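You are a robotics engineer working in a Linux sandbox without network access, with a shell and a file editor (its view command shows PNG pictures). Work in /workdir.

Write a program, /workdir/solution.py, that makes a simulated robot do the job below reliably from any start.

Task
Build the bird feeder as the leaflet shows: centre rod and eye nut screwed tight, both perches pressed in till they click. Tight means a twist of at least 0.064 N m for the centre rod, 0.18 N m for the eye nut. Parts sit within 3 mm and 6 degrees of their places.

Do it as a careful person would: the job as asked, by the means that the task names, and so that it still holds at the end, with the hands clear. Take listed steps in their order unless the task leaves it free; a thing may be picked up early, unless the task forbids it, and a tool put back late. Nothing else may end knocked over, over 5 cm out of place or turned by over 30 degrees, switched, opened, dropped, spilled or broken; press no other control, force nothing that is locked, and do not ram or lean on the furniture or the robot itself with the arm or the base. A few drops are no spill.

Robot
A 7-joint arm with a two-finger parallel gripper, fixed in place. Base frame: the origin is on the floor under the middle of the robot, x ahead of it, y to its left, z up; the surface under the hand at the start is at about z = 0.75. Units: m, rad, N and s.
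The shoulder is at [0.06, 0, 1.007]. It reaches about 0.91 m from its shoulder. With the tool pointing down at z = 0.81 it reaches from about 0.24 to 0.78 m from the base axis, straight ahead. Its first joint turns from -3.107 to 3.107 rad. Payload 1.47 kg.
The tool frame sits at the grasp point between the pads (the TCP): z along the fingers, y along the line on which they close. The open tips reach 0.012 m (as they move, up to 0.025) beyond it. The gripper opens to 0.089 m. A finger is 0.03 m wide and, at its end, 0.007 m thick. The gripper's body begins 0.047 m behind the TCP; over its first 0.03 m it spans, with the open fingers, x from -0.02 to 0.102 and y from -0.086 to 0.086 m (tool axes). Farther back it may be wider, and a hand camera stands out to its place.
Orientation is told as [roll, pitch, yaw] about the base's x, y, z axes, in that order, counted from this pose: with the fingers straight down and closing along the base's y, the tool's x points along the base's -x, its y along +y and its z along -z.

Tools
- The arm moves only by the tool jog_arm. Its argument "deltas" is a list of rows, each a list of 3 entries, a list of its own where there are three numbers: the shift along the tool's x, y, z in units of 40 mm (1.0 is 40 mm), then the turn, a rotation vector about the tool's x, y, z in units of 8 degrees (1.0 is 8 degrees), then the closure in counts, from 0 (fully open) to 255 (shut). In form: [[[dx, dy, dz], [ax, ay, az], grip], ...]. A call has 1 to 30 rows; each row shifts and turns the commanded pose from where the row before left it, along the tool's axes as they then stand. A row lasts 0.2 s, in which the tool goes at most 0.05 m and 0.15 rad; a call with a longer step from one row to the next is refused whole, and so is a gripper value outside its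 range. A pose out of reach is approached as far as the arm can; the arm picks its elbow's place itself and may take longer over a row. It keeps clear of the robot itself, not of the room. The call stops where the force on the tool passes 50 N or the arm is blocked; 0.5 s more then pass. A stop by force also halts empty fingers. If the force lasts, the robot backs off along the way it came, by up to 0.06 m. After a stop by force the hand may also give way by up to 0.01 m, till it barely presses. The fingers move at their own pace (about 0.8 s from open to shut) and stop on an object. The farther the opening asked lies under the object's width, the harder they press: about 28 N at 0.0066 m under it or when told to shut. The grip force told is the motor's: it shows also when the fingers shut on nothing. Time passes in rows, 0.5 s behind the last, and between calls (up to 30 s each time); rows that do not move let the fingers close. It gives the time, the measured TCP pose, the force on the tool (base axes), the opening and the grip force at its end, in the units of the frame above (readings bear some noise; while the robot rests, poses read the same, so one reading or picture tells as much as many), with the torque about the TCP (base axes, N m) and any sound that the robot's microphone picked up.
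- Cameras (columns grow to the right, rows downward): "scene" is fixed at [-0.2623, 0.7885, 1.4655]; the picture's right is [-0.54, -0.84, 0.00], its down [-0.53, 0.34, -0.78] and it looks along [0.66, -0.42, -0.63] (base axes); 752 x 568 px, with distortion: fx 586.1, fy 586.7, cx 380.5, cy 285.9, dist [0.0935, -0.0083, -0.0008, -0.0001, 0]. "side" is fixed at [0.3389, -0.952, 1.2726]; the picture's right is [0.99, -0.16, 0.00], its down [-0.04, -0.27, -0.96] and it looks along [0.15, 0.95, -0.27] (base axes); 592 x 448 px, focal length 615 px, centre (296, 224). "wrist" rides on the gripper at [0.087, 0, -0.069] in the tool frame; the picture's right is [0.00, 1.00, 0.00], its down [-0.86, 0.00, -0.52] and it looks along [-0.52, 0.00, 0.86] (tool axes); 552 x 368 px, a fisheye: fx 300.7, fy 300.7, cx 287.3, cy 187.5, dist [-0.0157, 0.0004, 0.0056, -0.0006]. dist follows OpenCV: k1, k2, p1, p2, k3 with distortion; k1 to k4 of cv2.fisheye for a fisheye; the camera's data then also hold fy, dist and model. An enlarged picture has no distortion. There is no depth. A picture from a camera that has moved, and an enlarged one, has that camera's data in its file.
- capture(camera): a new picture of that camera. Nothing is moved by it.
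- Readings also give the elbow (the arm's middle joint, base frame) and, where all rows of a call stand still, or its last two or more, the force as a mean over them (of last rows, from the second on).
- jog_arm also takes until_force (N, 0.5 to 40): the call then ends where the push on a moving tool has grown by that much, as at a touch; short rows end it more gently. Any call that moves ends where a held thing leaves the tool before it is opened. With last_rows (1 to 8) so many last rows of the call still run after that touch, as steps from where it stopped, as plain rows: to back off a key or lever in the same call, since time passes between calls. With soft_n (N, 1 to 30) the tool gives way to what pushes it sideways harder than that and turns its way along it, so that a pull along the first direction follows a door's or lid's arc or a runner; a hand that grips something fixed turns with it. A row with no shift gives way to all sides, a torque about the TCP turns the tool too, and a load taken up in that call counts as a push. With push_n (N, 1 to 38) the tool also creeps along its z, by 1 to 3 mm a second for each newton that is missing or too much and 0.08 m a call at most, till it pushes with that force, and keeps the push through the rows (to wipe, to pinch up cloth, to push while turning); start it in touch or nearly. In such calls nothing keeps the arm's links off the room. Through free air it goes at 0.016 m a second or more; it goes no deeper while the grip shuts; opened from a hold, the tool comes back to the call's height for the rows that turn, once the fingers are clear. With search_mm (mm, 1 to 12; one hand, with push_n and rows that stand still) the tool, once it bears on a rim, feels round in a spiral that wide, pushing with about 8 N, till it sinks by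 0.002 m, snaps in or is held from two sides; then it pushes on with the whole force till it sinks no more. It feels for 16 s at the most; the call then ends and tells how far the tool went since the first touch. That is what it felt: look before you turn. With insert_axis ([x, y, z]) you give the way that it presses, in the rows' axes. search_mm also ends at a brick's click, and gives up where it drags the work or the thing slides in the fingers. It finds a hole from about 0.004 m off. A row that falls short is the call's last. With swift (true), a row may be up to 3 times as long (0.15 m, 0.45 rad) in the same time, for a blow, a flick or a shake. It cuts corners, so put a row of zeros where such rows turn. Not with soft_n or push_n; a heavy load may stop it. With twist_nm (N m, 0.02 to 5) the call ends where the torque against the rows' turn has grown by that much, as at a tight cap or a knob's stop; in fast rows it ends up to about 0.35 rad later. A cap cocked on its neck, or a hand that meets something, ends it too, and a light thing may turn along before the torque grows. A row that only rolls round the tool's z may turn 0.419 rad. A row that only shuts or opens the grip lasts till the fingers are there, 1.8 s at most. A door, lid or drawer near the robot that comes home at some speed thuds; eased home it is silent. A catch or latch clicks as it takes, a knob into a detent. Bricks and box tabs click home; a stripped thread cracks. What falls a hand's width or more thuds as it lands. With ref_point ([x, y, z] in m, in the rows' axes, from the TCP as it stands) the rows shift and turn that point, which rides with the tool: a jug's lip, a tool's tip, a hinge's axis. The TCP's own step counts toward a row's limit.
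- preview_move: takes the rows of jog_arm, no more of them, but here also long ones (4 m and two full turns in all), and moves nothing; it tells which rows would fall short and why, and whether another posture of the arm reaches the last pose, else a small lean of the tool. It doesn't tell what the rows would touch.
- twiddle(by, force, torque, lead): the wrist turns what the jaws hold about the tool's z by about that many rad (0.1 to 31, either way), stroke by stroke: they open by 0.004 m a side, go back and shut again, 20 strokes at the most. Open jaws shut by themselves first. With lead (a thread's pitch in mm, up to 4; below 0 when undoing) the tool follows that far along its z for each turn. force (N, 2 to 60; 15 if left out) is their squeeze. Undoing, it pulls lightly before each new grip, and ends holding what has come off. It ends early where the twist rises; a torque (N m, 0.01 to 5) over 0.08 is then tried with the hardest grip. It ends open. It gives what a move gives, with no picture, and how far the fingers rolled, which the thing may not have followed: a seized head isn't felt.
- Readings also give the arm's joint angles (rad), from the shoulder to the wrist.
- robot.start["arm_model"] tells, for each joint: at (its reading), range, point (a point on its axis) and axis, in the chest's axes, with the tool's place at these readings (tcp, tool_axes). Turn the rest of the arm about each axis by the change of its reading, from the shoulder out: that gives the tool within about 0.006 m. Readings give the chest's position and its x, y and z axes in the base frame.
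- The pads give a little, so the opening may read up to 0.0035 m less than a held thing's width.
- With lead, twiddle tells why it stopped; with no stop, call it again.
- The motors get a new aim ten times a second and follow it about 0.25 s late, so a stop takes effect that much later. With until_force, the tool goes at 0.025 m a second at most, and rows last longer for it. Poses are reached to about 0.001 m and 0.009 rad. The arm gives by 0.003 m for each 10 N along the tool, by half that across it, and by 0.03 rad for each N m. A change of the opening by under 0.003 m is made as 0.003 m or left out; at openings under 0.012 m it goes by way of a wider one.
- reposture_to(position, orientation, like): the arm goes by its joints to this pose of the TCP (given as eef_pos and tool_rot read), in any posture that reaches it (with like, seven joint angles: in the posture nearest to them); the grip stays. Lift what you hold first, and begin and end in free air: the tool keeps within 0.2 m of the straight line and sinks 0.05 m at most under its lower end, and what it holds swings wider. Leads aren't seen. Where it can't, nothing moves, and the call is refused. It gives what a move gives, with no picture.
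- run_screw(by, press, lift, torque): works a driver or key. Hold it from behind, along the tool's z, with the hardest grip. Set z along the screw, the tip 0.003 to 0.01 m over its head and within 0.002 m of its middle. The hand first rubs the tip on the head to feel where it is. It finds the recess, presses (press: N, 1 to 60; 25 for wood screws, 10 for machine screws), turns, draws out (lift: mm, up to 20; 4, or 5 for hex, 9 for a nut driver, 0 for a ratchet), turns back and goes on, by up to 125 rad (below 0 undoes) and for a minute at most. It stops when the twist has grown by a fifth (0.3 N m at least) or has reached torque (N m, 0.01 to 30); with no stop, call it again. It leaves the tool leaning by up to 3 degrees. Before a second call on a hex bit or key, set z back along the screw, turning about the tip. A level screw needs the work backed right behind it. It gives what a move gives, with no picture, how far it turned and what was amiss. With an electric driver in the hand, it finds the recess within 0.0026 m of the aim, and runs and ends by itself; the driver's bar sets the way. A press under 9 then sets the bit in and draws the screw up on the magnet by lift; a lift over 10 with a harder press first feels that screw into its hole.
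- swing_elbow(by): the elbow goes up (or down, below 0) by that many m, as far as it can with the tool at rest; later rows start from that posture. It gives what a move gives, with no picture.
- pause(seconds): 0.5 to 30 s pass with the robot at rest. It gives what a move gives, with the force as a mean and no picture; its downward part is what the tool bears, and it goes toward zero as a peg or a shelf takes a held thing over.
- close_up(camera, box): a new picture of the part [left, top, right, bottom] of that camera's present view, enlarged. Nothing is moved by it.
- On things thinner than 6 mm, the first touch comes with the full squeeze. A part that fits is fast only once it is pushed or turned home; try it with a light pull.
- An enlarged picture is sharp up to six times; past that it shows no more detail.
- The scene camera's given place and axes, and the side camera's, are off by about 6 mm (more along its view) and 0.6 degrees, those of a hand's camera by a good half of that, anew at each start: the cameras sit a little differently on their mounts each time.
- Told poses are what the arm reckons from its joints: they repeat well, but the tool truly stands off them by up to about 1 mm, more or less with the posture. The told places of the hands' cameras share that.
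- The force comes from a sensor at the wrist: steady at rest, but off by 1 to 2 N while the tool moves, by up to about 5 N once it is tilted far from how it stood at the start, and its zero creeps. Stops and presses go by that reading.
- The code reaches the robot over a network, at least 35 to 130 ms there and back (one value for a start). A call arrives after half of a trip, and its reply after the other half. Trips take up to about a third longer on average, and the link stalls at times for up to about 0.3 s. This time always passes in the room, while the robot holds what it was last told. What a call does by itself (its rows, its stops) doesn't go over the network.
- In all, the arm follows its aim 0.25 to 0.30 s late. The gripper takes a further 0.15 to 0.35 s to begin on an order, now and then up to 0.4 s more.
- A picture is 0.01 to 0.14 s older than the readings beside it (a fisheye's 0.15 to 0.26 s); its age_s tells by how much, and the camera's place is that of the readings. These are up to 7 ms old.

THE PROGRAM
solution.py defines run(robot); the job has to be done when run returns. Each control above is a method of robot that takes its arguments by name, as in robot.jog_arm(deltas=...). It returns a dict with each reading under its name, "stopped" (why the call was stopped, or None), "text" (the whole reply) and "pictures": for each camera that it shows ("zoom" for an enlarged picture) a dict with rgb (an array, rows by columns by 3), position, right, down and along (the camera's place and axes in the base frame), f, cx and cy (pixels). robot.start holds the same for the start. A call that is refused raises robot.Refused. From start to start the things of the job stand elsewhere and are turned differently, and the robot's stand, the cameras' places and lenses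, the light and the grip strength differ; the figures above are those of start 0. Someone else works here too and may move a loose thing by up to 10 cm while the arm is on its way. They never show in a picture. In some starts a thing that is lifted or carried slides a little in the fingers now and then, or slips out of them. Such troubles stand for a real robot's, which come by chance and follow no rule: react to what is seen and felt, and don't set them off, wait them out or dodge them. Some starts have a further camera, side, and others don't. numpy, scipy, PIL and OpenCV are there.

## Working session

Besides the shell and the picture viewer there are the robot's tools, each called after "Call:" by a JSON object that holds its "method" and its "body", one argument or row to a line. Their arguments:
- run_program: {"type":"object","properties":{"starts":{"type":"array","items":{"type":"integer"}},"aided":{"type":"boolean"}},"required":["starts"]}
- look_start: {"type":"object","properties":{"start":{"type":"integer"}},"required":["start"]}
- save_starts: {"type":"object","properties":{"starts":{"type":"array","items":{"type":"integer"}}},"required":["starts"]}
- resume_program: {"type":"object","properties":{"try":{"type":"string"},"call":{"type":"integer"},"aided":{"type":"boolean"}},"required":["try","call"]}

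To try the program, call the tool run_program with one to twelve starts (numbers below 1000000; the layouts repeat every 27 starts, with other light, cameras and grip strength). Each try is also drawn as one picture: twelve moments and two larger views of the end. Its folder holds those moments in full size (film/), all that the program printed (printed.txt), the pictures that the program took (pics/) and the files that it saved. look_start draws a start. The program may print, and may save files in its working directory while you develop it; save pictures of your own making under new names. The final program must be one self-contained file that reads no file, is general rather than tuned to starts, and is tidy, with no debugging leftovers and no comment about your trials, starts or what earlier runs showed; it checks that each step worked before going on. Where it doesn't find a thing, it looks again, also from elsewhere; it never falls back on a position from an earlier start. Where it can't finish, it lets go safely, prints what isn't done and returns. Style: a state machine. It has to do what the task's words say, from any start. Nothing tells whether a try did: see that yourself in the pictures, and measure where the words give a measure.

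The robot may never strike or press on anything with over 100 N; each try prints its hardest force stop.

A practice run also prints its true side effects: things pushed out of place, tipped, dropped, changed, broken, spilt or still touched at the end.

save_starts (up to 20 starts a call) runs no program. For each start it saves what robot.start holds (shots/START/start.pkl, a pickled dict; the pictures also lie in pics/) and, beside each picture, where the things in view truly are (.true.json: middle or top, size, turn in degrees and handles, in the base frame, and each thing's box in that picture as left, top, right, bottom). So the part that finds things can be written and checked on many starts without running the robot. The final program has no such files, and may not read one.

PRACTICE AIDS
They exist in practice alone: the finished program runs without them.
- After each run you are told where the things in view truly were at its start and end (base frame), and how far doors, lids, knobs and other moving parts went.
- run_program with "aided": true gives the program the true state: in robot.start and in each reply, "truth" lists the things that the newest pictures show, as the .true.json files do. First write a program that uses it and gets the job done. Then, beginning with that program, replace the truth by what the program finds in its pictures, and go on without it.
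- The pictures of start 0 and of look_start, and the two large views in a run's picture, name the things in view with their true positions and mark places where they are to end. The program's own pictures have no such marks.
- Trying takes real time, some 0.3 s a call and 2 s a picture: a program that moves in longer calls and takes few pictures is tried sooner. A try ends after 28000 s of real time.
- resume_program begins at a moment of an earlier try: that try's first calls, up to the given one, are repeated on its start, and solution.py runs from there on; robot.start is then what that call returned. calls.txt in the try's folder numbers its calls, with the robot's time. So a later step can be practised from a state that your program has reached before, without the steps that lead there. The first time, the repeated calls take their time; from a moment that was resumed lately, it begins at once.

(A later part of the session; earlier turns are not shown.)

```bash
cd /workdir/dev; cat src/e_find.py src/f_world.py src/g_eyes.py
```

```text
# ----------------------------------------------------------------------------------------------
# Finding things
# ----------------------------------------------------------------------------------------------
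def find_floor(views, height):
    """The pose of the board, from the wooden rectangle of the feeder floor, or None."""
    cell = 4.0
    xs, ys = np.meshgrid(np.arange(-100, 1000, cell), np.arange(-900, 900, cell))
    grid = np.stack([xs, ys, np.full_like(xs, height + FLOOR_TOP)], -1)
    offsets = np.stack(np.meshgrid(*[np.arange(-48, 49) * cell] * 2), -1)
    best = Sighting(None, 0.7, 0)
    for view in views:
        wood = cv2.remap(view.tint("wood"), view.project(grid).astype(np.float32), None, cv2.INTER_LINEAR)
        peaks = []
        for yaw in rad(np.arange(0, 180, 5)):
            outside = (np.abs(offsets @ turn(Z * yaw)[:2, :2]) - (120, 95)).max(-1)
            stencil = (outside < 0) - 0.7 * ((outside > 5) & (outside < 35))
            match = cv2.filter2D(wood, -1, stencil.astype(np.float32))
            row, column = np.unravel_index(match.argmax(), match.shape)
            peaks.append((match.max(), yaw, xs[row, column], ys[row, column]))
        _, yaw, x, y = max(peaks)
        seen = fit(FLOOR, shift(x, y, height) @ turn(Z * yaw), [view], (12, 12, 5, 0.3, 0.3, 4))
        if seen.share > best.share and view.shows(view.project(apply(seen.pose, FLOOR.corners))).mean() > 0.6:
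            best = seen
    return best.pose


def find_leaflet(views, board, others):
    """The pose of the leaflet in the board's frame, from its white border, or None."""
    left, right, _, top_left = np.array(LEAFLET.lines)[:, 0]
    along, up, shares = unit(right - left), unit(top_left - left), np.linspace(0.03, 0.97, 12)[:, None]
    border = np.concatenate([left + shares * (right - left), left + shares * (top_left - left),
                             right + shares * (top_left - left)])
    inward = np.repeat([up, along, -along], len(shares), axis=0)
    x, y, yaw = np.mgrid[-280:281:10, 150:421:6, -30:31:3].reshape(3, -1, 1)
    cos, sin = np.cos(rad(yaw)), np.sin(rad(yaw))

    def whiteness(view, points):
        points = np.stack([x + cos * points[:, 0] - sin * points[:, 1], y + sin * points[:, 0] + cos * points[:, 1],
                           0 * x + points[:, 2] + TABLE_TOP], -1)
        return np.log(view.colours(apply(board, points)).min(-1) + 20)

    contrast = sum(np.nan_to_num(np.clip(whiteness(view, border + 7 * inward) - whiteness(view, border - 7 * inward),
                                         -0.7, 0.7)).mean(1) for view in views)
    best = contrast.argmax()
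    guess = board @ shift(x[best, 0], y[best, 0], TABLE_TOP) @ turn(Z * rad(yaw[best, 0]))
    seen = fit(LEAFLET, guess, views, (12, 12, 2, 1, 0.3, 3), others)
    return inverse(board) @ seen.pose if contrast[best] > 0.12 * len(views) and seen.share > 0.3 else None


class Hunt:
    """Looks in pictures for a sort of part, among the pixels of its colour that nothing known accounts for."""

    def __init__(self, kind, views, bench, *skipped):
        self.kind, self.views, self.bench = kind, views, bench
        self.others = bench.things(*skipped)
        alike = [part.shape for part in bench.parts if part.kind.colour == kind.colour] + [LEAFLET]
        alike += {"wood": [FLOOR], "grey": [FITTINGS]}.get(kind.colour, [])
        self.maps = []
        for view in views:
            view = view.reduced(700)
            tint = cv2.morphologyEx(view.tint(kind.colour), cv2.MORPH_CLOSE, np.ones((3, 3), np.uint8))
            view.tones = np.dstack([0.15 * cv2.GaussianBlur(tint, (0, 0), 1.0)] * 3)
            evidence = 2 * tint - 1
            for shape, pose in [*self.others, *view.blockers]:
                if shape in alike or shape not in (BOARD, FLOOR, FITTINGS):
                    covered = cv2.dilate(view.silhouette(shape, pose), np.ones((5, 5), np.uint8)) > 0
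                    evidence[covered & ((evidence < 0) | (shape in alike))] = 0
            self.maps.append((view, evidence))

    def leads(self):
        """Places on the bench where a patch of the colour is seen, each with the map that shows it best."""
        size = np.sort(np.ptp(self.kind.shape.bounds, axis=0))
        found = []
        for index, (view, evidence) in enumerate(self.maps):
            patches = cv2.morphologyEx((evidence > 0.2).astype(np.uint8), cv2.MORPH_CLOSE, np.ones((3, 3), np.uint8))
            _, _, stats, centres = cv2.connectedComponentsWithStats(patches)
            for area, centre in zip(stats[1:, cv2.CC_STAT_AREA], centres[1:]):
                point = view.on_level(centre, self.bench.level + size[0] / 2)
                way = point - view.eye
                area = area * (np.linalg.norm(way) / view.focal) ** 2 * (unit(way) @ view.pose[:3, 2]) ** 3
                if area > 0.2 * size[0] * size[2] and self.bench.holds(point):
                    found.append((min(area / (size[0] * size[2]), 1) * -way[2] / (way @ way), point, index))
        leads = []
        for _, point, index in sorted(found, key=lambda lead: -lead[0]):
            if sum(np.linalg.norm(point - other) < 20 + size[2] / 4 for other, _ in leads) < 2:
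                leads.append((point, index))
        return leads[:8]

    def stencil(self, view, pose):
        """The silhouette, weighed against a band round it."""
        inside = view.silhouette(self.kind.shape, pose)
        width = int(5 * view.focal / np.linalg.norm(pose[:3, 3] - view.eye)) + 1
        band = cv2.dilate(inside, np.ones((2 * width + 1,) * 2, np.uint8)) - inside
        return inside, band

    def match(self, pose):
        """How well a pose accounts for the colour: 1 at best."""
        gain, weight = 0.0, 1e-6
        for view, evidence in self.maps:
            inside, band = self.stencil(view, pose)
            gain += (evidence * inside).sum() - (np.maximum(evidence, 0) * band).sum()
            weight += (0.2 * inside + 0.8 * (evidence != 0) * inside).sum()
        return gain / weight

    def guesses(self, point, index):
        """Resting poses at a lead, each slid to where it covers most of the colour."""
        view, evidence = self.maps[index]
        shape = self.kind.shape
        reach = int((15 + 0.25 * np.ptp(shape.bounds, axis=0).max()) * view.focal / np.linalg.norm(point - view.eye))
        padded = np.pad(evidence, reach)
        for rest in self.kind.rests:
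            guesses = []
            for turned in self.kind.headings(rest, 24):
                centre = apply(turned, shape.centre)
                pose = shift(point[0] - centre[0], point[1] - centre[1], self.bench.ground(point)) @ turned
                inside, band = self.stencil(view, pose)
                left, top, width, height = cv2.boundingRect(inside + band)
                if width:
                    window = padded[top:top + height + 2 * reach, left:left + width + 2 * reach]
                    inside, band = (mask[top:top + height, left:left + width].astype(np.float32) for mask in (inside, band))
                    gain = (cv2.matchTemplate(window, inside, cv2.TM_CCORR)
                            - cv2.matchTemplate(np.maximum(window, 0), band, cv2.TM_CCORR))
                    _, best, _, offset = cv2.minMaxLoc(gain)
                    centre = apply(pose, shape.centre)
                    moved = view.on_level(view.project(centre) + offset - reach, centre[2])
                    guesses.append((best, shift(moved - centre) @ pose))
            chosen = []
            for _, pose in sorted(guesses, key=lambda guess: -guess[0]):
                if len(chosen) < 2 and all(apart(pose, other)[1] > 0.9 for other in chosen):
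                    chosen.append(pose)
            yield from chosen

    def fitted(self, pose, views, spread):
        shape = self.kind.shape
        centre = apply(pose, shape.centre)
        views = [view for view in views if view.shows(view.project(centre))]
        return fit(shape, pose, views, spread, self.others, inverse(pose) @ shift(centre))

    def levelled(self, pose):
        """The pose laid flat on the ground, in the resting pose that is nearest to it."""
        shape = self.kind.shape
        ups = [(pose @ twin)[:3, :3] @ rest[2, :3] for twin in self.kind.twins for rest in self.kind.rests]
        up = max(ups, key=lambda up: up[2])
        centre = apply(pose, shape.centre)
        pose = about(centre, unit(np.cross(up, Z)) * angle_between(up, Z)) @ pose
        return raised(pose, self.bench.ground(centre) - apply(pose, shape.corners)[:, 2].min())

    def best(self, near=None, extra=()):
        """The likeliest pose of such a part, near a point if one is given, or None."""
        leads = [lead for lead in self.leads() if near is None or np.linalg.norm(lead[0] - near) < 130]
        guesses = sorted((pose for lead in leads for pose in self.guesses(*lead)), key=lambda pose: -self.match(pose))
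        guesses = guesses[:4 + 2 * len(self.kind.rests)]
        flat = [self.fitted(pose, self.views, (3, 3, 0.3, 0.2, 0.2, 6)) for pose in guesses]
        guesses, patches = [*extra, *guesses], [view for view, _ in self.maps]
        for keep, spread in ((4, (5, 5, 8, 12, 12, 10)), (3, (3, 3, 5, 12, 12, 6))):
            moved = [self.fitted(pose, patches, spread).pose for pose in guesses]
            guesses = [max(pair, key=self.match) for pair in zip(guesses, moved)]
            guesses = sorted(guesses, key=lambda pose: -self.match(pose))[:keep]
        free = [self.fitted(pose, self.views, (1.5, 1.5, 2, 3, 3, 3)) for pose in [*guesses, *extra]]
        flat += [self.fitted(self.levelled(seen.pose), self.views, (1.5, 1.5, 0.3, 0.2, 0.2, 3)) for seen in free]
        rated = [(self.match(seen.pose) * seen.share * favour, seen)
                 for sightings, favour in ((flat, 1.05), (free, 1.0)) for seen in sightings]
        merit, seen = max(rated, key=lambda item: item[0], default=(0, None))
        trace("hunt", len(leads), [round(float(m), 2) for m, _ in rated], seen and seen.share)
        return seen.pose if merit > 0.1 else None


def facing_mouth(pose, views):
    """A cup's pose, turned end for end if need be, from a view that faces one of its ends; None if none does."""
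    facing, end, view = max(((unit(view.eye - apply(end, 32 * Z)) @ end[:3, 2], end, view)
                             for end in (pose, pose @ OTHER_END) for view in views), key=lambda item: item[0])
    *inside, rim = (np.log(view.colours(apply(end, ring(32 * Z, radius)))[:, :2].sum(1) + 20)
                    for radius in (4, 8, 12, 15.5))
    darker = np.percentile(rim, 60) - np.percentile(inside, 25)
    trace("mouth", facing, darker)
    return None if facing < 0.55 or np.isnan(darker) else end if darker > 0.45 else end @ OTHER_END


# ----------------------------------------------------------------------------------------------
# The bench, and ways across it
# ----------------------------------------------------------------------------------------------
class Bench:
    """What is known of the things before the robot."""

    HEIGHT = 762.0

    def __init__(self):
        self.board = None
        self.leaflet = None
        self.parts = kit()

    def pose(self, part):
        return self.board @ part.pose

    def note(self, part, pose):
        part.pose = inverse(self.board) @ pose

    def things(self, *skipped):
        """Shapes with their poses in the base frame."""
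        if self.board is None:
            return []
        things = [(shape, self.board) for shape in (BOARD, FLOOR, FITTINGS) if shape not in skipped]
        things += [(part.shape, self.pose(part)) for part in self.parts
                   if part.pose is not None and part not in skipped]
        return things + ([] if self.leaflet is None else [(LEAFLET, self.board @ self.leaflet)])

    @property
    def level(self):
        return self.HEIGHT if self.board is None else self.board[2, 3]

    def holds(self, point):
        """Whether a point lies on the board or so near it that a part may be there."""
        x, y, _ = apply(inverse(self.board), point)
        return abs(x) < 560 and -260 < y < 340

    def ground(self, point):
        """The height of the surface under a point."""
        x, y, _ = apply(inverse(self.board), point)
        top = FLOOR_TOP if abs(x) < 120 and abs(y) < 95 else 0 if abs(x) < 410 and abs(y + 5) < 165 else TABLE_TOP
        return self.level + top

    def room(self, shape, pose, things, limit):
        """How far a shape stays from the table and the things, counted up to the limit."""
        limit = min(limit, apply(pose, shape.corners)[:, 2].min() - self.level - TABLE_TOP)
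        back = inverse(pose)
        for other, place in things:
            if limit <= 0:
                break
            limit = shape.room(other, back @ place, limit)
        return limit


class Pilot:
    """Takes the hand, and what it holds, across the bench."""

    CLEARANCES = (100.0, 175.0, 235.0)

    def __init__(self, arm, bench):
        self.arm, self.bench = arm, bench
        self.load, self.held = None, None

    def bodies(self):
        """The shapes that ride with the tool, with their poses in its frame."""
        bodies = [(hand_shape(round(self.arm.gap)), np.eye(4))]
        return bodies + ([] if self.load is None else [(self.load.shape, self.held)])

    def room(self, tool, limit=15.0):
        things = self.bench.things(self.load)
        for shape, pose in self.bodies():
            limit = self.bench.room(shape, tool @ pose, things, limit)
        return limit

    def is_free(self, way):
        """Whether a way keeps its distance from all things, but for straight above its ends."""
        poses = steps(way, 12.0, 0.12)
        gone = np.cumsum([0] + [np.linalg.norm((b - a)[:2, 3]) + 100 * apart(a, b)[1]
                                for a, b in itertools.pairwise(poses)])
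        first, last = (min(self.room(pose), 4) - 1.5 for pose in (poses[0], poses[-1]))
        needs = np.minimum(12.0, np.minimum(first + 0.2 * gone, last + 0.2 * (gone[-1] - gone)))
        return all(self.room(pose, need + 0.1) >= need for pose, need in zip(poses, needs) if need > 0)

    def overhead(self, pose, clearance):
        """A pose above this one with all that the arm carries so high over the board, if the arm reaches it."""
        lowest = min(apply(pose @ place, shape.corners)[:, 2].min() for shape, place in self.bodies())
        lift = self.bench.level + clearance - lowest
        while lift > 0 and self.arm.kinematics.solve(raised(pose, lift)) is None:
            lift -= 15
        return raised(pose, max(lift, 0))

    def ways(self, start, goal):
        distance, angle = apart(start, goal)
        if np.linalg.norm((goal - start)[:2, 3]) < 50 and angle < 0.5:
            yield [goal]
        across = self.arm.route(start, goal)
        for clearance in self.CLEARANCES:
            yield [self.overhead(pose, clearance) for pose in [start, *across]] + [goal]
        middle = shift(np.append(400 * unit((start + goal)[:2, 3]), self.bench.level + 300))
        for turned in (start, goal):
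            middle[:3, :3] = turned[:3, :3]
            if self.arm.kinematics.solve(middle) is not None:
                across = self.arm.route(start, middle) + self.arm.route(middle, goal)
                yield [self.overhead(pose, self.CLEARANCES[1]) for pose in [start, *across]] + [goal]

    def can_stand(self, tool, room):
        return self.arm.kinematics.solve(tool) is not None and self.room(tool, room) >= room

    def travel(self, goal):
        start = self.arm.aim
        for way in self.ways(start, goal):
            if self.is_free([start, *way]):
                if len(way) > 1 and self.room(way[-2], 20) >= 20:
                    self.arm.move(*way[:-1])
                    self.arm.untwist()
                    way = way[-1:]
                return self.arm.move(*way)
        raise Setback("there is no free way")


# ----------------------------------------------------------------------------------------------
# The cameras
# ----------------------------------------------------------------------------------------------
class Eyes:
    """Takes pictures with the hand camera, whose true place on its mount it works out, and with the fixed ones."""

    def __init__(self, robot, arm, bench, pilot):
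        self.robot, self.arm, self.bench, self.pilot = robot, arm, bench, pilot
        self.lenses = robot.start["pictures"]
        self.mount = inverse(arm.pose) @ View(self.lenses["wrist"]).pose
        self.correction = np.eye(4)
        self.fixed = {name: View(picture) for name, picture in self.lenses.items() if name != "wrist"}

    def hand_view(self, picture):
        fingers = Shape()
        fingers.solids = hand_shape(round(self.arm.gap)).solids[:12]
        return View(picture, self.correction, [(fingers, self.arm.pose)])

    def wide(self):
        self.arm.calm()
        return self.hand_view(self.robot.capture(camera="wrist")["pictures"]["wrist"])

    def enlarged(self, camera, pixels, margin):
        """An enlarged picture of the part of a camera's view that holds these pixels."""
        size = np.array(self.lenses[camera]["rgb"].shape[1::-1])
        low, high = np.clip([pixels.min(0) - margin, pixels.max(0) + margin], 0, size)
        half = np.maximum((high - low) / 2, 46)
        middle = np.clip((low + high) / 2, half, size - half)
        box = np.concatenate([middle - half, middle + half]).round().astype(int).tolist()
        return self.robot.close_up(camera=camera, box=box)["pictures"]["zoom"]

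    def close(self, points, margin=8):
        """An enlarged picture of these points from the hand camera."""
        self.arm.calm()
        lens = self.lenses["wrist"]
        local = apply(inverse(self.arm.pose @ self.mount), points)
        sideways = np.linalg.norm(local[:, :2], axis=1, keepdims=True) + 1e-9
        pixels = local[:, :2] / sideways * np.arctan2(sideways, local[:, 2:]) * lens["f"] + (lens["cx"], lens["cy"])
        return self.hand_view(self.enlarged("wrist", pixels, margin))

    def from_the_room(self, points=None):
        """Pictures from the fixed cameras, whole or enlarged round the points."""
        self.arm.calm()
        views = []
        for camera, whole in self.fixed.items():
            if points is None:
                picture = self.robot.capture(camera=camera)["pictures"][camera]
            else:
                picture = self.enlarged(camera, whole.project(points), 12)
            views.append(View(picture, inverse(whole.told) @ whole.pose, self.arm.body()))
        return views

    def standpoint(self, target, distance, azimuth, slant):
        """The tool's pose with the camera looking at a target, towards an azimuth and so far off the vertical."""
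        along = pointing(azimuth, slant)
        return frame(target - distance * along, pointing(azimuth, slant + np.pi / 2), along) @ inverse(self.mount)

    def go_to_see(self, target, distance, azimuth, slant, most=180):
        """Brings the camera before a target, as near to the wanted direction as the arm can. Says whether it could."""
        veers = [veer for veer in (0, 15, -15, 30, -30, 50, -50, 75, -75, 110, -110, 180) if abs(veer) <= most]
        choices = itertools.product(veers, (0, -15, 15, 30), (0, 60))
        for veer, dip, back in sorted(choices, key=lambda c: abs(c[0]) + 1.5 * abs(c[1]) + 0.5 * c[2]):
            tool = self.standpoint(target, distance + back, azimuth + rad(veer), slant + rad(dip))
            if self.pilot.can_stand(tool, 25):
                self.pilot.travel(tool)
                return True
        return False

    def look_at(self, centre, shape, azimuth, slant, most=180):
        """A close picture, in a list, of a shape with its middle at this point; no picture if the arm can't."""
        radius = np.linalg.norm(np.ptp(shape.bounds, axis=0)) / 2
        if self.go_to_see(centre, 190 + 1.3 * radius, azimuth, slant, most):
            return [self.close(ball(centre, radius + 8), 4)]
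        return []

    def look_round(self, centre, shape):
        """Close pictures of a shape from above and from one side."""
        return joined(self.look_at(centre, shape, heading(centre) + rad(azimuth), rad(slant))
                      for azimuth, slant in ((140, 10), (220, 38)))

    def calibrate(self, views, height_known):
        """Fits the board's pose and the camera's place on its mount to pictures of the floor from all round.

        Returns by how much the pictures still disagree.
        """
        start = self.bench.board
        spread = np.array([30, 30, 0.1 if height_known else 30, 0.002, 0.002, 0.1, 4, 4, 8, 0.008, 0.008, 0.008])
        doubt = (5, 5, 5, 1, 1, 1.5) if height_known else (12, 12, 10, 1, 1, 1.5)
        sights = [(view, fit(FLOOR, start, [view], doubt)) for view in views]
        marks = FLOOR.corners[FLOOR.corners[:, 2] > 1]
        sights = [(view, apply(inverse(view.pose) @ seen.pose, marks)) for view, seen in sights if seen.share > 0.6]
        if len(sights) < 3:
            raise Setback("the floor is not seen well enough")

        def misses(guess):
            errors = []
            for view, found in sights:
                expected = apply(inverse(view.told @ motion(guess[6:])) @ start @ motion(guess[:6]), marks)
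                errors.append((expected[:, :2] * found[:, 2:] / expected[:, 2:] - found[:, :2]).ravel() / 0.3)
            return np.concatenate([*errors, guess / spread])

        best = least_squares(misses, np.zeros(12), x_scale=spread, loss="soft_l1").x
        best = least_squares(misses, best, x_scale=spread, loss="cauchy").x
        self.bench.board, self.correction = start @ motion(best[:6]), motion(best[6:])
        for view in views:
            view.pose = view.told @ self.correction
        return 0.3 * np.median(np.abs(misses(best)[:-12]))

    def calibrate_room(self):
        """Moves the fixed cameras so that they see the floor where it is, and does without those that don't."""
        board, fixed = self.bench.board, {}
        for (camera, whole), view in zip(self.fixed.items(), self.from_the_room(apply(board, FLOOR.corners))):
            seen = fit(FLOOR, board, [view], (14, 14, 10, 0.5, 0.5, 0.7), self.bench.things(FLOOR, BOARD))
            trace("room", camera, seen.share, seen.length, deg6(difference(board, seen.pose)))
            if seen.share > 0.55 and seen.length > 30:
                whole.pose = whole.told @ inverse(view.told) @ board @ inverse(seen.pose) @ view.pose
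                fixed[camera] = whole
        self.fixed = fixed

    def show_to_room(self):
        """Holds what is in the fingers up, with its face to a fixed camera, if the arm can."""
        for whole, place, veer, lean in itertools.product(
                self.fixed.values(), ((0, -110, 230), (0, -110, 280), (0, 0, 280)), rad([0, 25, -25]), rad([25, 10])):
            spot = apply(self.bench.board, place)
            azimuth = heading(whole.eye - spot) + veer
            face = pointing(azimuth, lean + np.pi / 2)
            tool = frame(spot, face * np.copysign(1, face @ self.arm.aim[:3, 1]), pointing(azimuth, lean))
            if whole.shows(whole.project(ball(spot, 90))).all() and self.pilot.can_stand(tool, 20):
                return self.pilot.travel(tool)
```

```bash
cd /workdir/dev; cat src/h_plan.py harness.py mk.py sb.py core.py x4.py
```

```text
# ----------------------------------------------------------------------------------------------
# Choosing grips
# ----------------------------------------------------------------------------------------------
Stance = collections.namedtuple("Stance", "cost pose opening")
Plan = collections.namedtuple("Plan", "cost grip take put final")


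class Planner:
    """Chooses how to take a part and how to set it down, within reach and clear of all things."""

    STEEPEST = rad(68)
    HOVER = 48

    def __init__(self, arm, bench):
        self.arm, self.bench = arm, bench

    def stance(self, part, grip, pose, margins, rise, bound=np.inf):
        """The best of the equal poses of a part for this grip, with the opening for it, or None.

        The open fingers keep one of the margins from the part, and the hand can rise so far straight up.
        """
        things = self.bench.things(part)
        choices = []
        for twin in part.kind.twins:
            tool = pose @ twin @ grip.pose
            lean = angle_between(tool[:3, 2], -Z)
            if lean < self.STEEPEST:
                choices.append(((lean / rad(35)) ** 2 + 1.5 * max(-tool[2, 0], 0), pose @ twin, tool))
        best = None
        for cost, turned, tool in sorted(choices, key=lambda choice: choice[0]):
            if cost >= bound - 0.02:
                break
            for margin in margins:
                opening = min(round(grip.width + 2 * margin), int(WIDE_OPEN))
                room = 8.0
                for gap, height in [(round(grip.width), 0)] + [(opening, k) for k in np.arange(0, rise + 1, 12)]:
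                    room = self.bench.room(hand_shape(gap), raised(tool, height), things, room)
                    if room < 0.4:
                        break
                total = cost + 1.5 / room - 1.5 / 8 + 4 / margin - 4 / margins[0] if room >= 0.4 else np.inf
                if total < bound:
                    total += self.strain(tool, rise)
                if total < bound:
                    best, bound = Stance(total, turned, opening), total
                if room > 4:
                    break
        return best

    def strain(self, tool, rise):
        """The cost of a pose for the arm: without bounds where it is out of reach."""
        low = self.arm.kinematics.solve(tool)
        high = None if low is None else self.arm.kinematics.solve(raised(tool, rise))
        if high is None or abs(high[6] - low[6]) > 1:
            return np.inf
        return 2 * max(0.95 - high[3], 0) + max(abs(low[6]) - 2.5, 0) + 0.3 * max(abs(low[4]) - 0.8, 0)

    def take(self, part, grip, pose, bound=np.inf):
        return self.stance(part, grip._replace(pose=grip.skew @ grip.pose), pose, (8, 5, 3), self.HOVER, bound)

    def put(self, part, grip, pose, rise, bound=np.inf):
        return self.stance(part, grip, pose, (2,), rise, bound)

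    def direct(self, part, pose):
        """The best plan that takes a part from this pose to its place in one grip, or None."""
        best = None
        goal = self.bench.board @ raised(part.place, part.release)
        for grip in sorted(part.kind.grips, key=lambda grip: grip.cost):
            if part.twist and grip.pose[2, 2] > -0.999:
                continue
            bound = (np.inf if best is None else best.cost) - grip.cost
            take = self.take(part, grip, pose, bound)
            put = take and self.put(part, grip, goal, part.rim + 20, bound - take.cost)
            if put:
                best = Plan(grip.cost + take.cost + put.cost, grip, take, put, True)
        return best

    def press(self, part):
        """The tool's pose with the tips of the shut fingers on a perch that is in its place."""
        choices = [(grip.cost + stance.cost, stance.pose @ grip.pose) for grip in FINGERTIPS
                   if (stance := self.stance(part, grip, self.bench.board @ part.place, (0.5,), 36))]
        if not choices:
            raise Setback("it is out of reach")
        return min(choices, key=lambda choice: choice[0])[1]

    def spots(self, part):
        """Free places on the board, well apart and within easy reach, the best first."""
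        things = self.bench.things(part, BOARD)
        rated = []
        for x, y in itertools.product(range(-360, 361, 20), range(-125, 116, 20)):
            point = apply(self.bench.board, (x, y, 0))
            probes = point + np.outer((5, 60, 120), Z)
            room = min(shape.distance(apply(inverse(pose), probes), 90.0) for shape, pose in things)
            if room > 30:
                rated.append((room - abs(np.linalg.norm(point[:2]) - 470) / 5, point))
        spots = []
        for _, point in sorted(rated, key=lambda item: -item[0]):
            if len(spots) < 3 and all(np.linalg.norm(point - other) > 100 for other in spots):
                spots.append(point)
        return spots

    def indirect(self, part, pose, moves, spots):
        """A plan that sets a part down at a free spot, from where so many more moves bring it to its place."""
        kind = part.kind
        takes = [(grip, take) for grip in kind.grips if (take := self.take(part, grip, pose))]
        for rest, spot in itertools.product(kind.rests, spots):
            plans = []
            for turned in kind.headings(rest, 12):
                goal = shift(spot - apply(turned, kind.shape.centre) * (1, 1, 0)) @ turned
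                choices = [Plan(grip.cost + take.cost + put.cost, grip, take, put, False)
                           for grip, take in takes if (put := self.put(part, grip, goal, 36))]
                plans += sorted(choices, key=lambda plan: plan.cost)[:1]
            for plan in sorted(plans, key=lambda plan: plan.cost):
                if self.search(part, plan.put.pose, moves, spots):
                    return plan
        return None

    def search(self, part, pose, moves, spots):
        return self.direct(part, pose) if moves == 1 else self.indirect(part, pose, moves - 1, spots)

    def plan(self, part):
        """The first move of the shortest series that brings a part to its place."""
        pose = self.bench.pose(part)
        plan = self.direct(part, pose)
        for moves in (1, 2):
            plan = plan or self.indirect(part, pose, moves, self.spots(part))
        if plan is None:
            raise Setback("no grip was found")
        return plan



# ---------------- development harness ----------------
import base64, io, pickle, zlib, os, traceback
np.set_printoptions(suppress=True, linewidth=200, precision=2)
DEV = {"calls": 0, "n": 0, "robot": None, "log": None, "b": None}
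def deg6(d): return (np.array(d) * [1, 1, 1, 57.3, 57.3, 57.3]).round(2)
def trace(*a):
    f = lambda x: f"{x:.2f}" if isinstance(x, (float, np.floating)) else x
    if DEV["log"] is None: DEV["log"] = open("trace.txt", "w")
    print("   ", *map(f, a), file=DEV["log"], flush=True)
def show(views, shape, pose, others=()):
    for v in views:
        im = v.rgb.copy()
        for u in Probes(shape, pose, v, others, 2).pixels: cv2.circle(im, tuple(int(round(a * 8)) for a in u), 7, (0, 255, 255), -1, cv2.LINE_AA, 3)
        DEV["n"] += 1; cv2.imwrite(f"show_{DEV['calls']:04d}_{DEV['n']:03d}.jpg", im[..., ::-1])
ALWAYS = False
def true_at(b, pose):
    """true middle of the part less the believed one, in board axes, counted from the true floor"""
    if "truth" not in DEV: return ""
    c = apply(pose, b.part.shape.centre)
    word = {"first gable wall": "gable", "second gable wall": "gable", "first trough board": "trough", "second trough board": "trough"}.get(b.part.name, b.part.name.split()[-1])
    ts = [t for t in DEV["truth"] if word in t["name"]]; fl = [t for t in DEV["truth"] if "floor" in t["name"]]
    if not ts or not fl: return "no truth"
    t = min(ts, key=lambda t: np.linalg.norm(np.array(t["centre"]) * 1000 - c))
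    off = np.array(fl[0]["centre"]) * 1000 - apply(b.bench.board, (0, 0, 16))
    return f"TRUE {((np.array(t['centre']) * 1000 - off - c) @ b.bench.board[:3, :3]).round(1)} tilt {t.get('tilt')}/{np.degrees(angle_between(pose[:3, 2], Z)):.0f}"
class Proxy:
    def __init__(s, robot): s._r = robot; s.start = robot.start; s.Refused = robot.Refused
    def __getattr__(s, name):
        def call(**k):
            DEV["calls"] += 1
            r = getattr(s._r, name)(**k)
            if "truth" in r and "pictures" in r and r["pictures"]: DEV["truth"] = r["truth"] + [t for t in DEV.get("truth", []) if not any(u["name"] == t["name"] for u in r["truth"])]
            with open("replies.txt", "a") as f: print(DEV["calls"], name, {a: b for a, b in k.items() if a != "deltas"}, len(k.get("deltas", [])), r["text"][:1500].replace("\n", " | "), file=f)
            return r
        return call
def _named():
    g = globals(); d = {}
    for n, v in list(g.items()):
        if isinstance(v, (Kind, Shape)): d[n] = v
        if isinstance(v, Kind): d[n + ".shape"] = v.shape
    d["robot"] = DEV["robot"]; return d
class P(pickle.Pickler):
    def persistent_id(s, o):
        if isinstance(o, type) and o.__name__ in globals() and globals()[o.__name__] is o: return "class:" + o.__name__
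        return s.ids.get(id(o))
class U(pickle.Unpickler):
    def persistent_load(s, k): return globals()[k[6:]] if k.startswith("class:") else _named()[k]
View.__getstate__ = lambda s: {k: v for k, v in s.__dict__.items() if k not in ("smooth", "tones")}
def _set(s, d):
    s.__dict__.update(d); s.smooth = cv2.GaussianBlur(s.rgb.astype(np.float32), (0, 0), 0.8); s.tones = np.log(s.smooth + 25)
View.__setstate__ = _set
def dump(o):
    f = io.BytesIO(); p = P(f); p.ids = {id(v): k for k, v in _named().items()}; p.dump(o); return zlib.compress(f.getvalue(), 1)
def load(data): return U(io.BytesIO(zlib.decompress(data))).load()
def on_state(b, state):
    name = state.__name__; part = b.part.name if b.part else ""
    trace(f"[{DEV['calls']}] t={b.arm.reply['clock']:.0f} {name} {part}")
    b.truth = DEV.get("truth")
    open(f"ck_{DEV['calls']:04d}_{name}.bin", "wb").write(dump((b, name, DEV["calls"])))
    if STOP and eval(STOP): raise SystemExit
def run(robot):
    DEV["robot"] = Proxy(robot)
    if RESUME:
        b, name, DEV["calls"] = load(base64.b64decode(RESUME)); state = getattr(b, START or name)
        for part, fresh in zip(b.bench.parts, kit()): part.rim, part.release = fresh.rim, fresh.release
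        if "patch" in globals(): patch(b)
    else:
        b = Builder(DEV["robot"]); state = b.find_board
    try:
        b.work(state)
    except SystemExit: pass
    except Exception: trace(traceback.format_exc()[-1200:]); print("CRASH")
    trace("end", b.arm.reply["clock"])
#!/usr/bin/env python
"""mk.py [--resume run:call[:state]] [--stop expr] [--start state] [extra.py ...] -> dev solution.py"""
import argparse,glob,base64,py_compile
ap=argparse.ArgumentParser(); ap.add_argument('--resume'); ap.add_argument('--stop',default=''); ap.add_argument('--start',default=''); ap.add_argument('extra',nargs='*'); a=ap.parse_args()
s=''.join(open(f).read() for f in sorted(glob.glob('/workdir/dev/src/*.py')))+open('/workdir/dev/harness.py').read()+''.join(open(f).read() for f in a.extra)
r=''
if a.resume:
    run,call,*st=a.resume.split(':'); f=sorted(glob.glob(f'/workdir/runs/{run}*/ck_{int(call):04d}_{st[0] if st else "*"}.bin')); print(f); r=base64.b64encode(open(f[0],'rb').read()).decode()
open('/workdir/solution.py','w').write(s+f'\nSTOP={a.stop!r}\nSTART={a.start!r}\nRESUME={r!r}\n'); py_compile.compile('/workdir/solution.py',doraise=True)
import re,sys,glob
for d in sorted(sum([glob.glob(f'/workdir/runs/{r}*') for r in sys.argv[1:]],[])):
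    head=''; out=[]; last=None
    for l in open(d+'/trace.txt'):
        m=re.match(r'\s+\[(\d+)\] t=(\d+) (\w+) (.*)',l)
        if m: head=f'{m.group(1)} {m.group(3)} {m.group(4)}'
        elif re.search('SETBACK|GIVE UP|thud|crack|Error|NOTE',l):
            if (l,head.split()[1:])!=last: out.append(head+': '+l.strip()[:90])
            last=(l,head.split()[1:])
    print(d.split('/')[-1],l.strip(),*out,sep='\n   ')
import glob,os
_d=os.path.dirname(os.path.abspath(__file__))
for _f in sorted(glob.glob(_d+'/src/*.py')):
    exec(compile(open(_f).read(),_f,'exec'))
exec(open(_d+'/harness.py').read())
def trace(*a): print('   ',*a)
def show(*a): pass
def ck(run,call,st='*'): return load(open(sorted(glob.glob(f'/workdir/runs/{run}*/ck_{call:04d}_{st}.bin'))[0],'rb').read())[0]
import pickle,json,time,sys
from mont import mont
np.set_printoptions(suppress=True,linewidth=160,precision=2)
def draw(view,items,others=(),k=1,im=None,col=(0,255,255)):
    im=cv2.resize(view.rgb,None,fx=k,fy=k,interpolation=cv2.INTER_CUBIC) if im is None else im
    for sh,T in items:
        pr=Probes(sh,T,view,others,2)
        for u in pr.pixels: cv2.circle(im,tuple(int(round(((a+0.5)*k-0.5)*8)) for a in u),7,col,-1,cv2.LINE_AA,3)
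    return im
def truth(i):
    T={}
    for f in glob.glob(f'/workdir/shots/{i%27}/pics/*.true.json'):
        for x in json.load(open(f))['things']: T[(x['name'],tuple(x['centre']))]=x
    return list(T.values())
def trueboard(i):
    t=truth(i); rod=[x for x in t if 'rod' in x['name']][0]; pe=[x for x in t if 'perch' in x['name']][0]
    B=turn(Z*rad(pe['yaw'])); B[:3,3]=np.array(rod['centre'])*1000-B[:3,:3]@[-175,-105,0]; B[2,3]=762; return B
def startof(i): return pickle.load(open(f'/workdir/shots/{i}/start.pkl','rb'))
def deg6(d): return (np.array(d)*[1,1,1,57.3,57.3,57.3]).round(2)
def pfit(fn,p,obs,psig=2.0,its=4,tsig=(3,3,3,.025,.025,.025)):
    """obs: list of (views, pose)"""
    from scipy.optimize import least_squares
    p=np.array(p,float); Ts=[o[1] for o in obs]; n=len(p)
    for it in range(its):
        data=[]; sh=fn(p); shs=[fn(p+0.01*e) for e in np.eye(n)]
        for k,(o,T) in enumerate(zip(obs,Ts)):
          for v in o[0]:
            pr=Probes(sh,T,v,(),14); of,w=pr.nearest([6,4,2,2,2,2,2,2][it]); eye=apply(inverse(T),v.eye); lines=sh.outline(eye)
            d=lines[:,1]-lines[:,0]; t=np.clip(((pr.points[:,None]-lines[:,0])*d).sum(2)/((d*d).sum(1)+1e-12),0,1)
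            idx=np.linalg.norm(lines[:,0]+t[...,None]*d-pr.points[:,None],axis=2).argmin(1); t=t[np.arange(len(idx)),idx][:,None]
            pts=lambda L_:L_[idx,0]*(1-t)+L_[idx,1]*t
            Jp=np.array([((v.project(apply(T,pts(s.outline(eye))))-pr.pixels)*pr.across).sum(1)/0.01 for s in shs]).T
            data.append((k,of,w,pr.slopes,Jp))
        def res(x):
            return np.concatenate([np.sqrt(w)*(o-J@x[n+6*k:n+6+6*k]-Jp@x[:n]) for (k,o,w,J,Jp) in data]+[x[:n]/psig,x[n:]/np.tile(tsig,len(obs))])
        x=least_squares(res,np.zeros(n+6*len(obs)),loss='cauchy',f_scale=[2,1.5,.7,.7,.7,.7,.7,.7][it]).x
        p=p+x[:n]; Ts=[T@motion(x[n+6*k:n+6+6*k]) for k,T in enumerate(Ts)]
    print(fn.__name__,p.round(2),np.median(abs(res(x))).round(2))
    return p,Ts
ALWAYS = True
```

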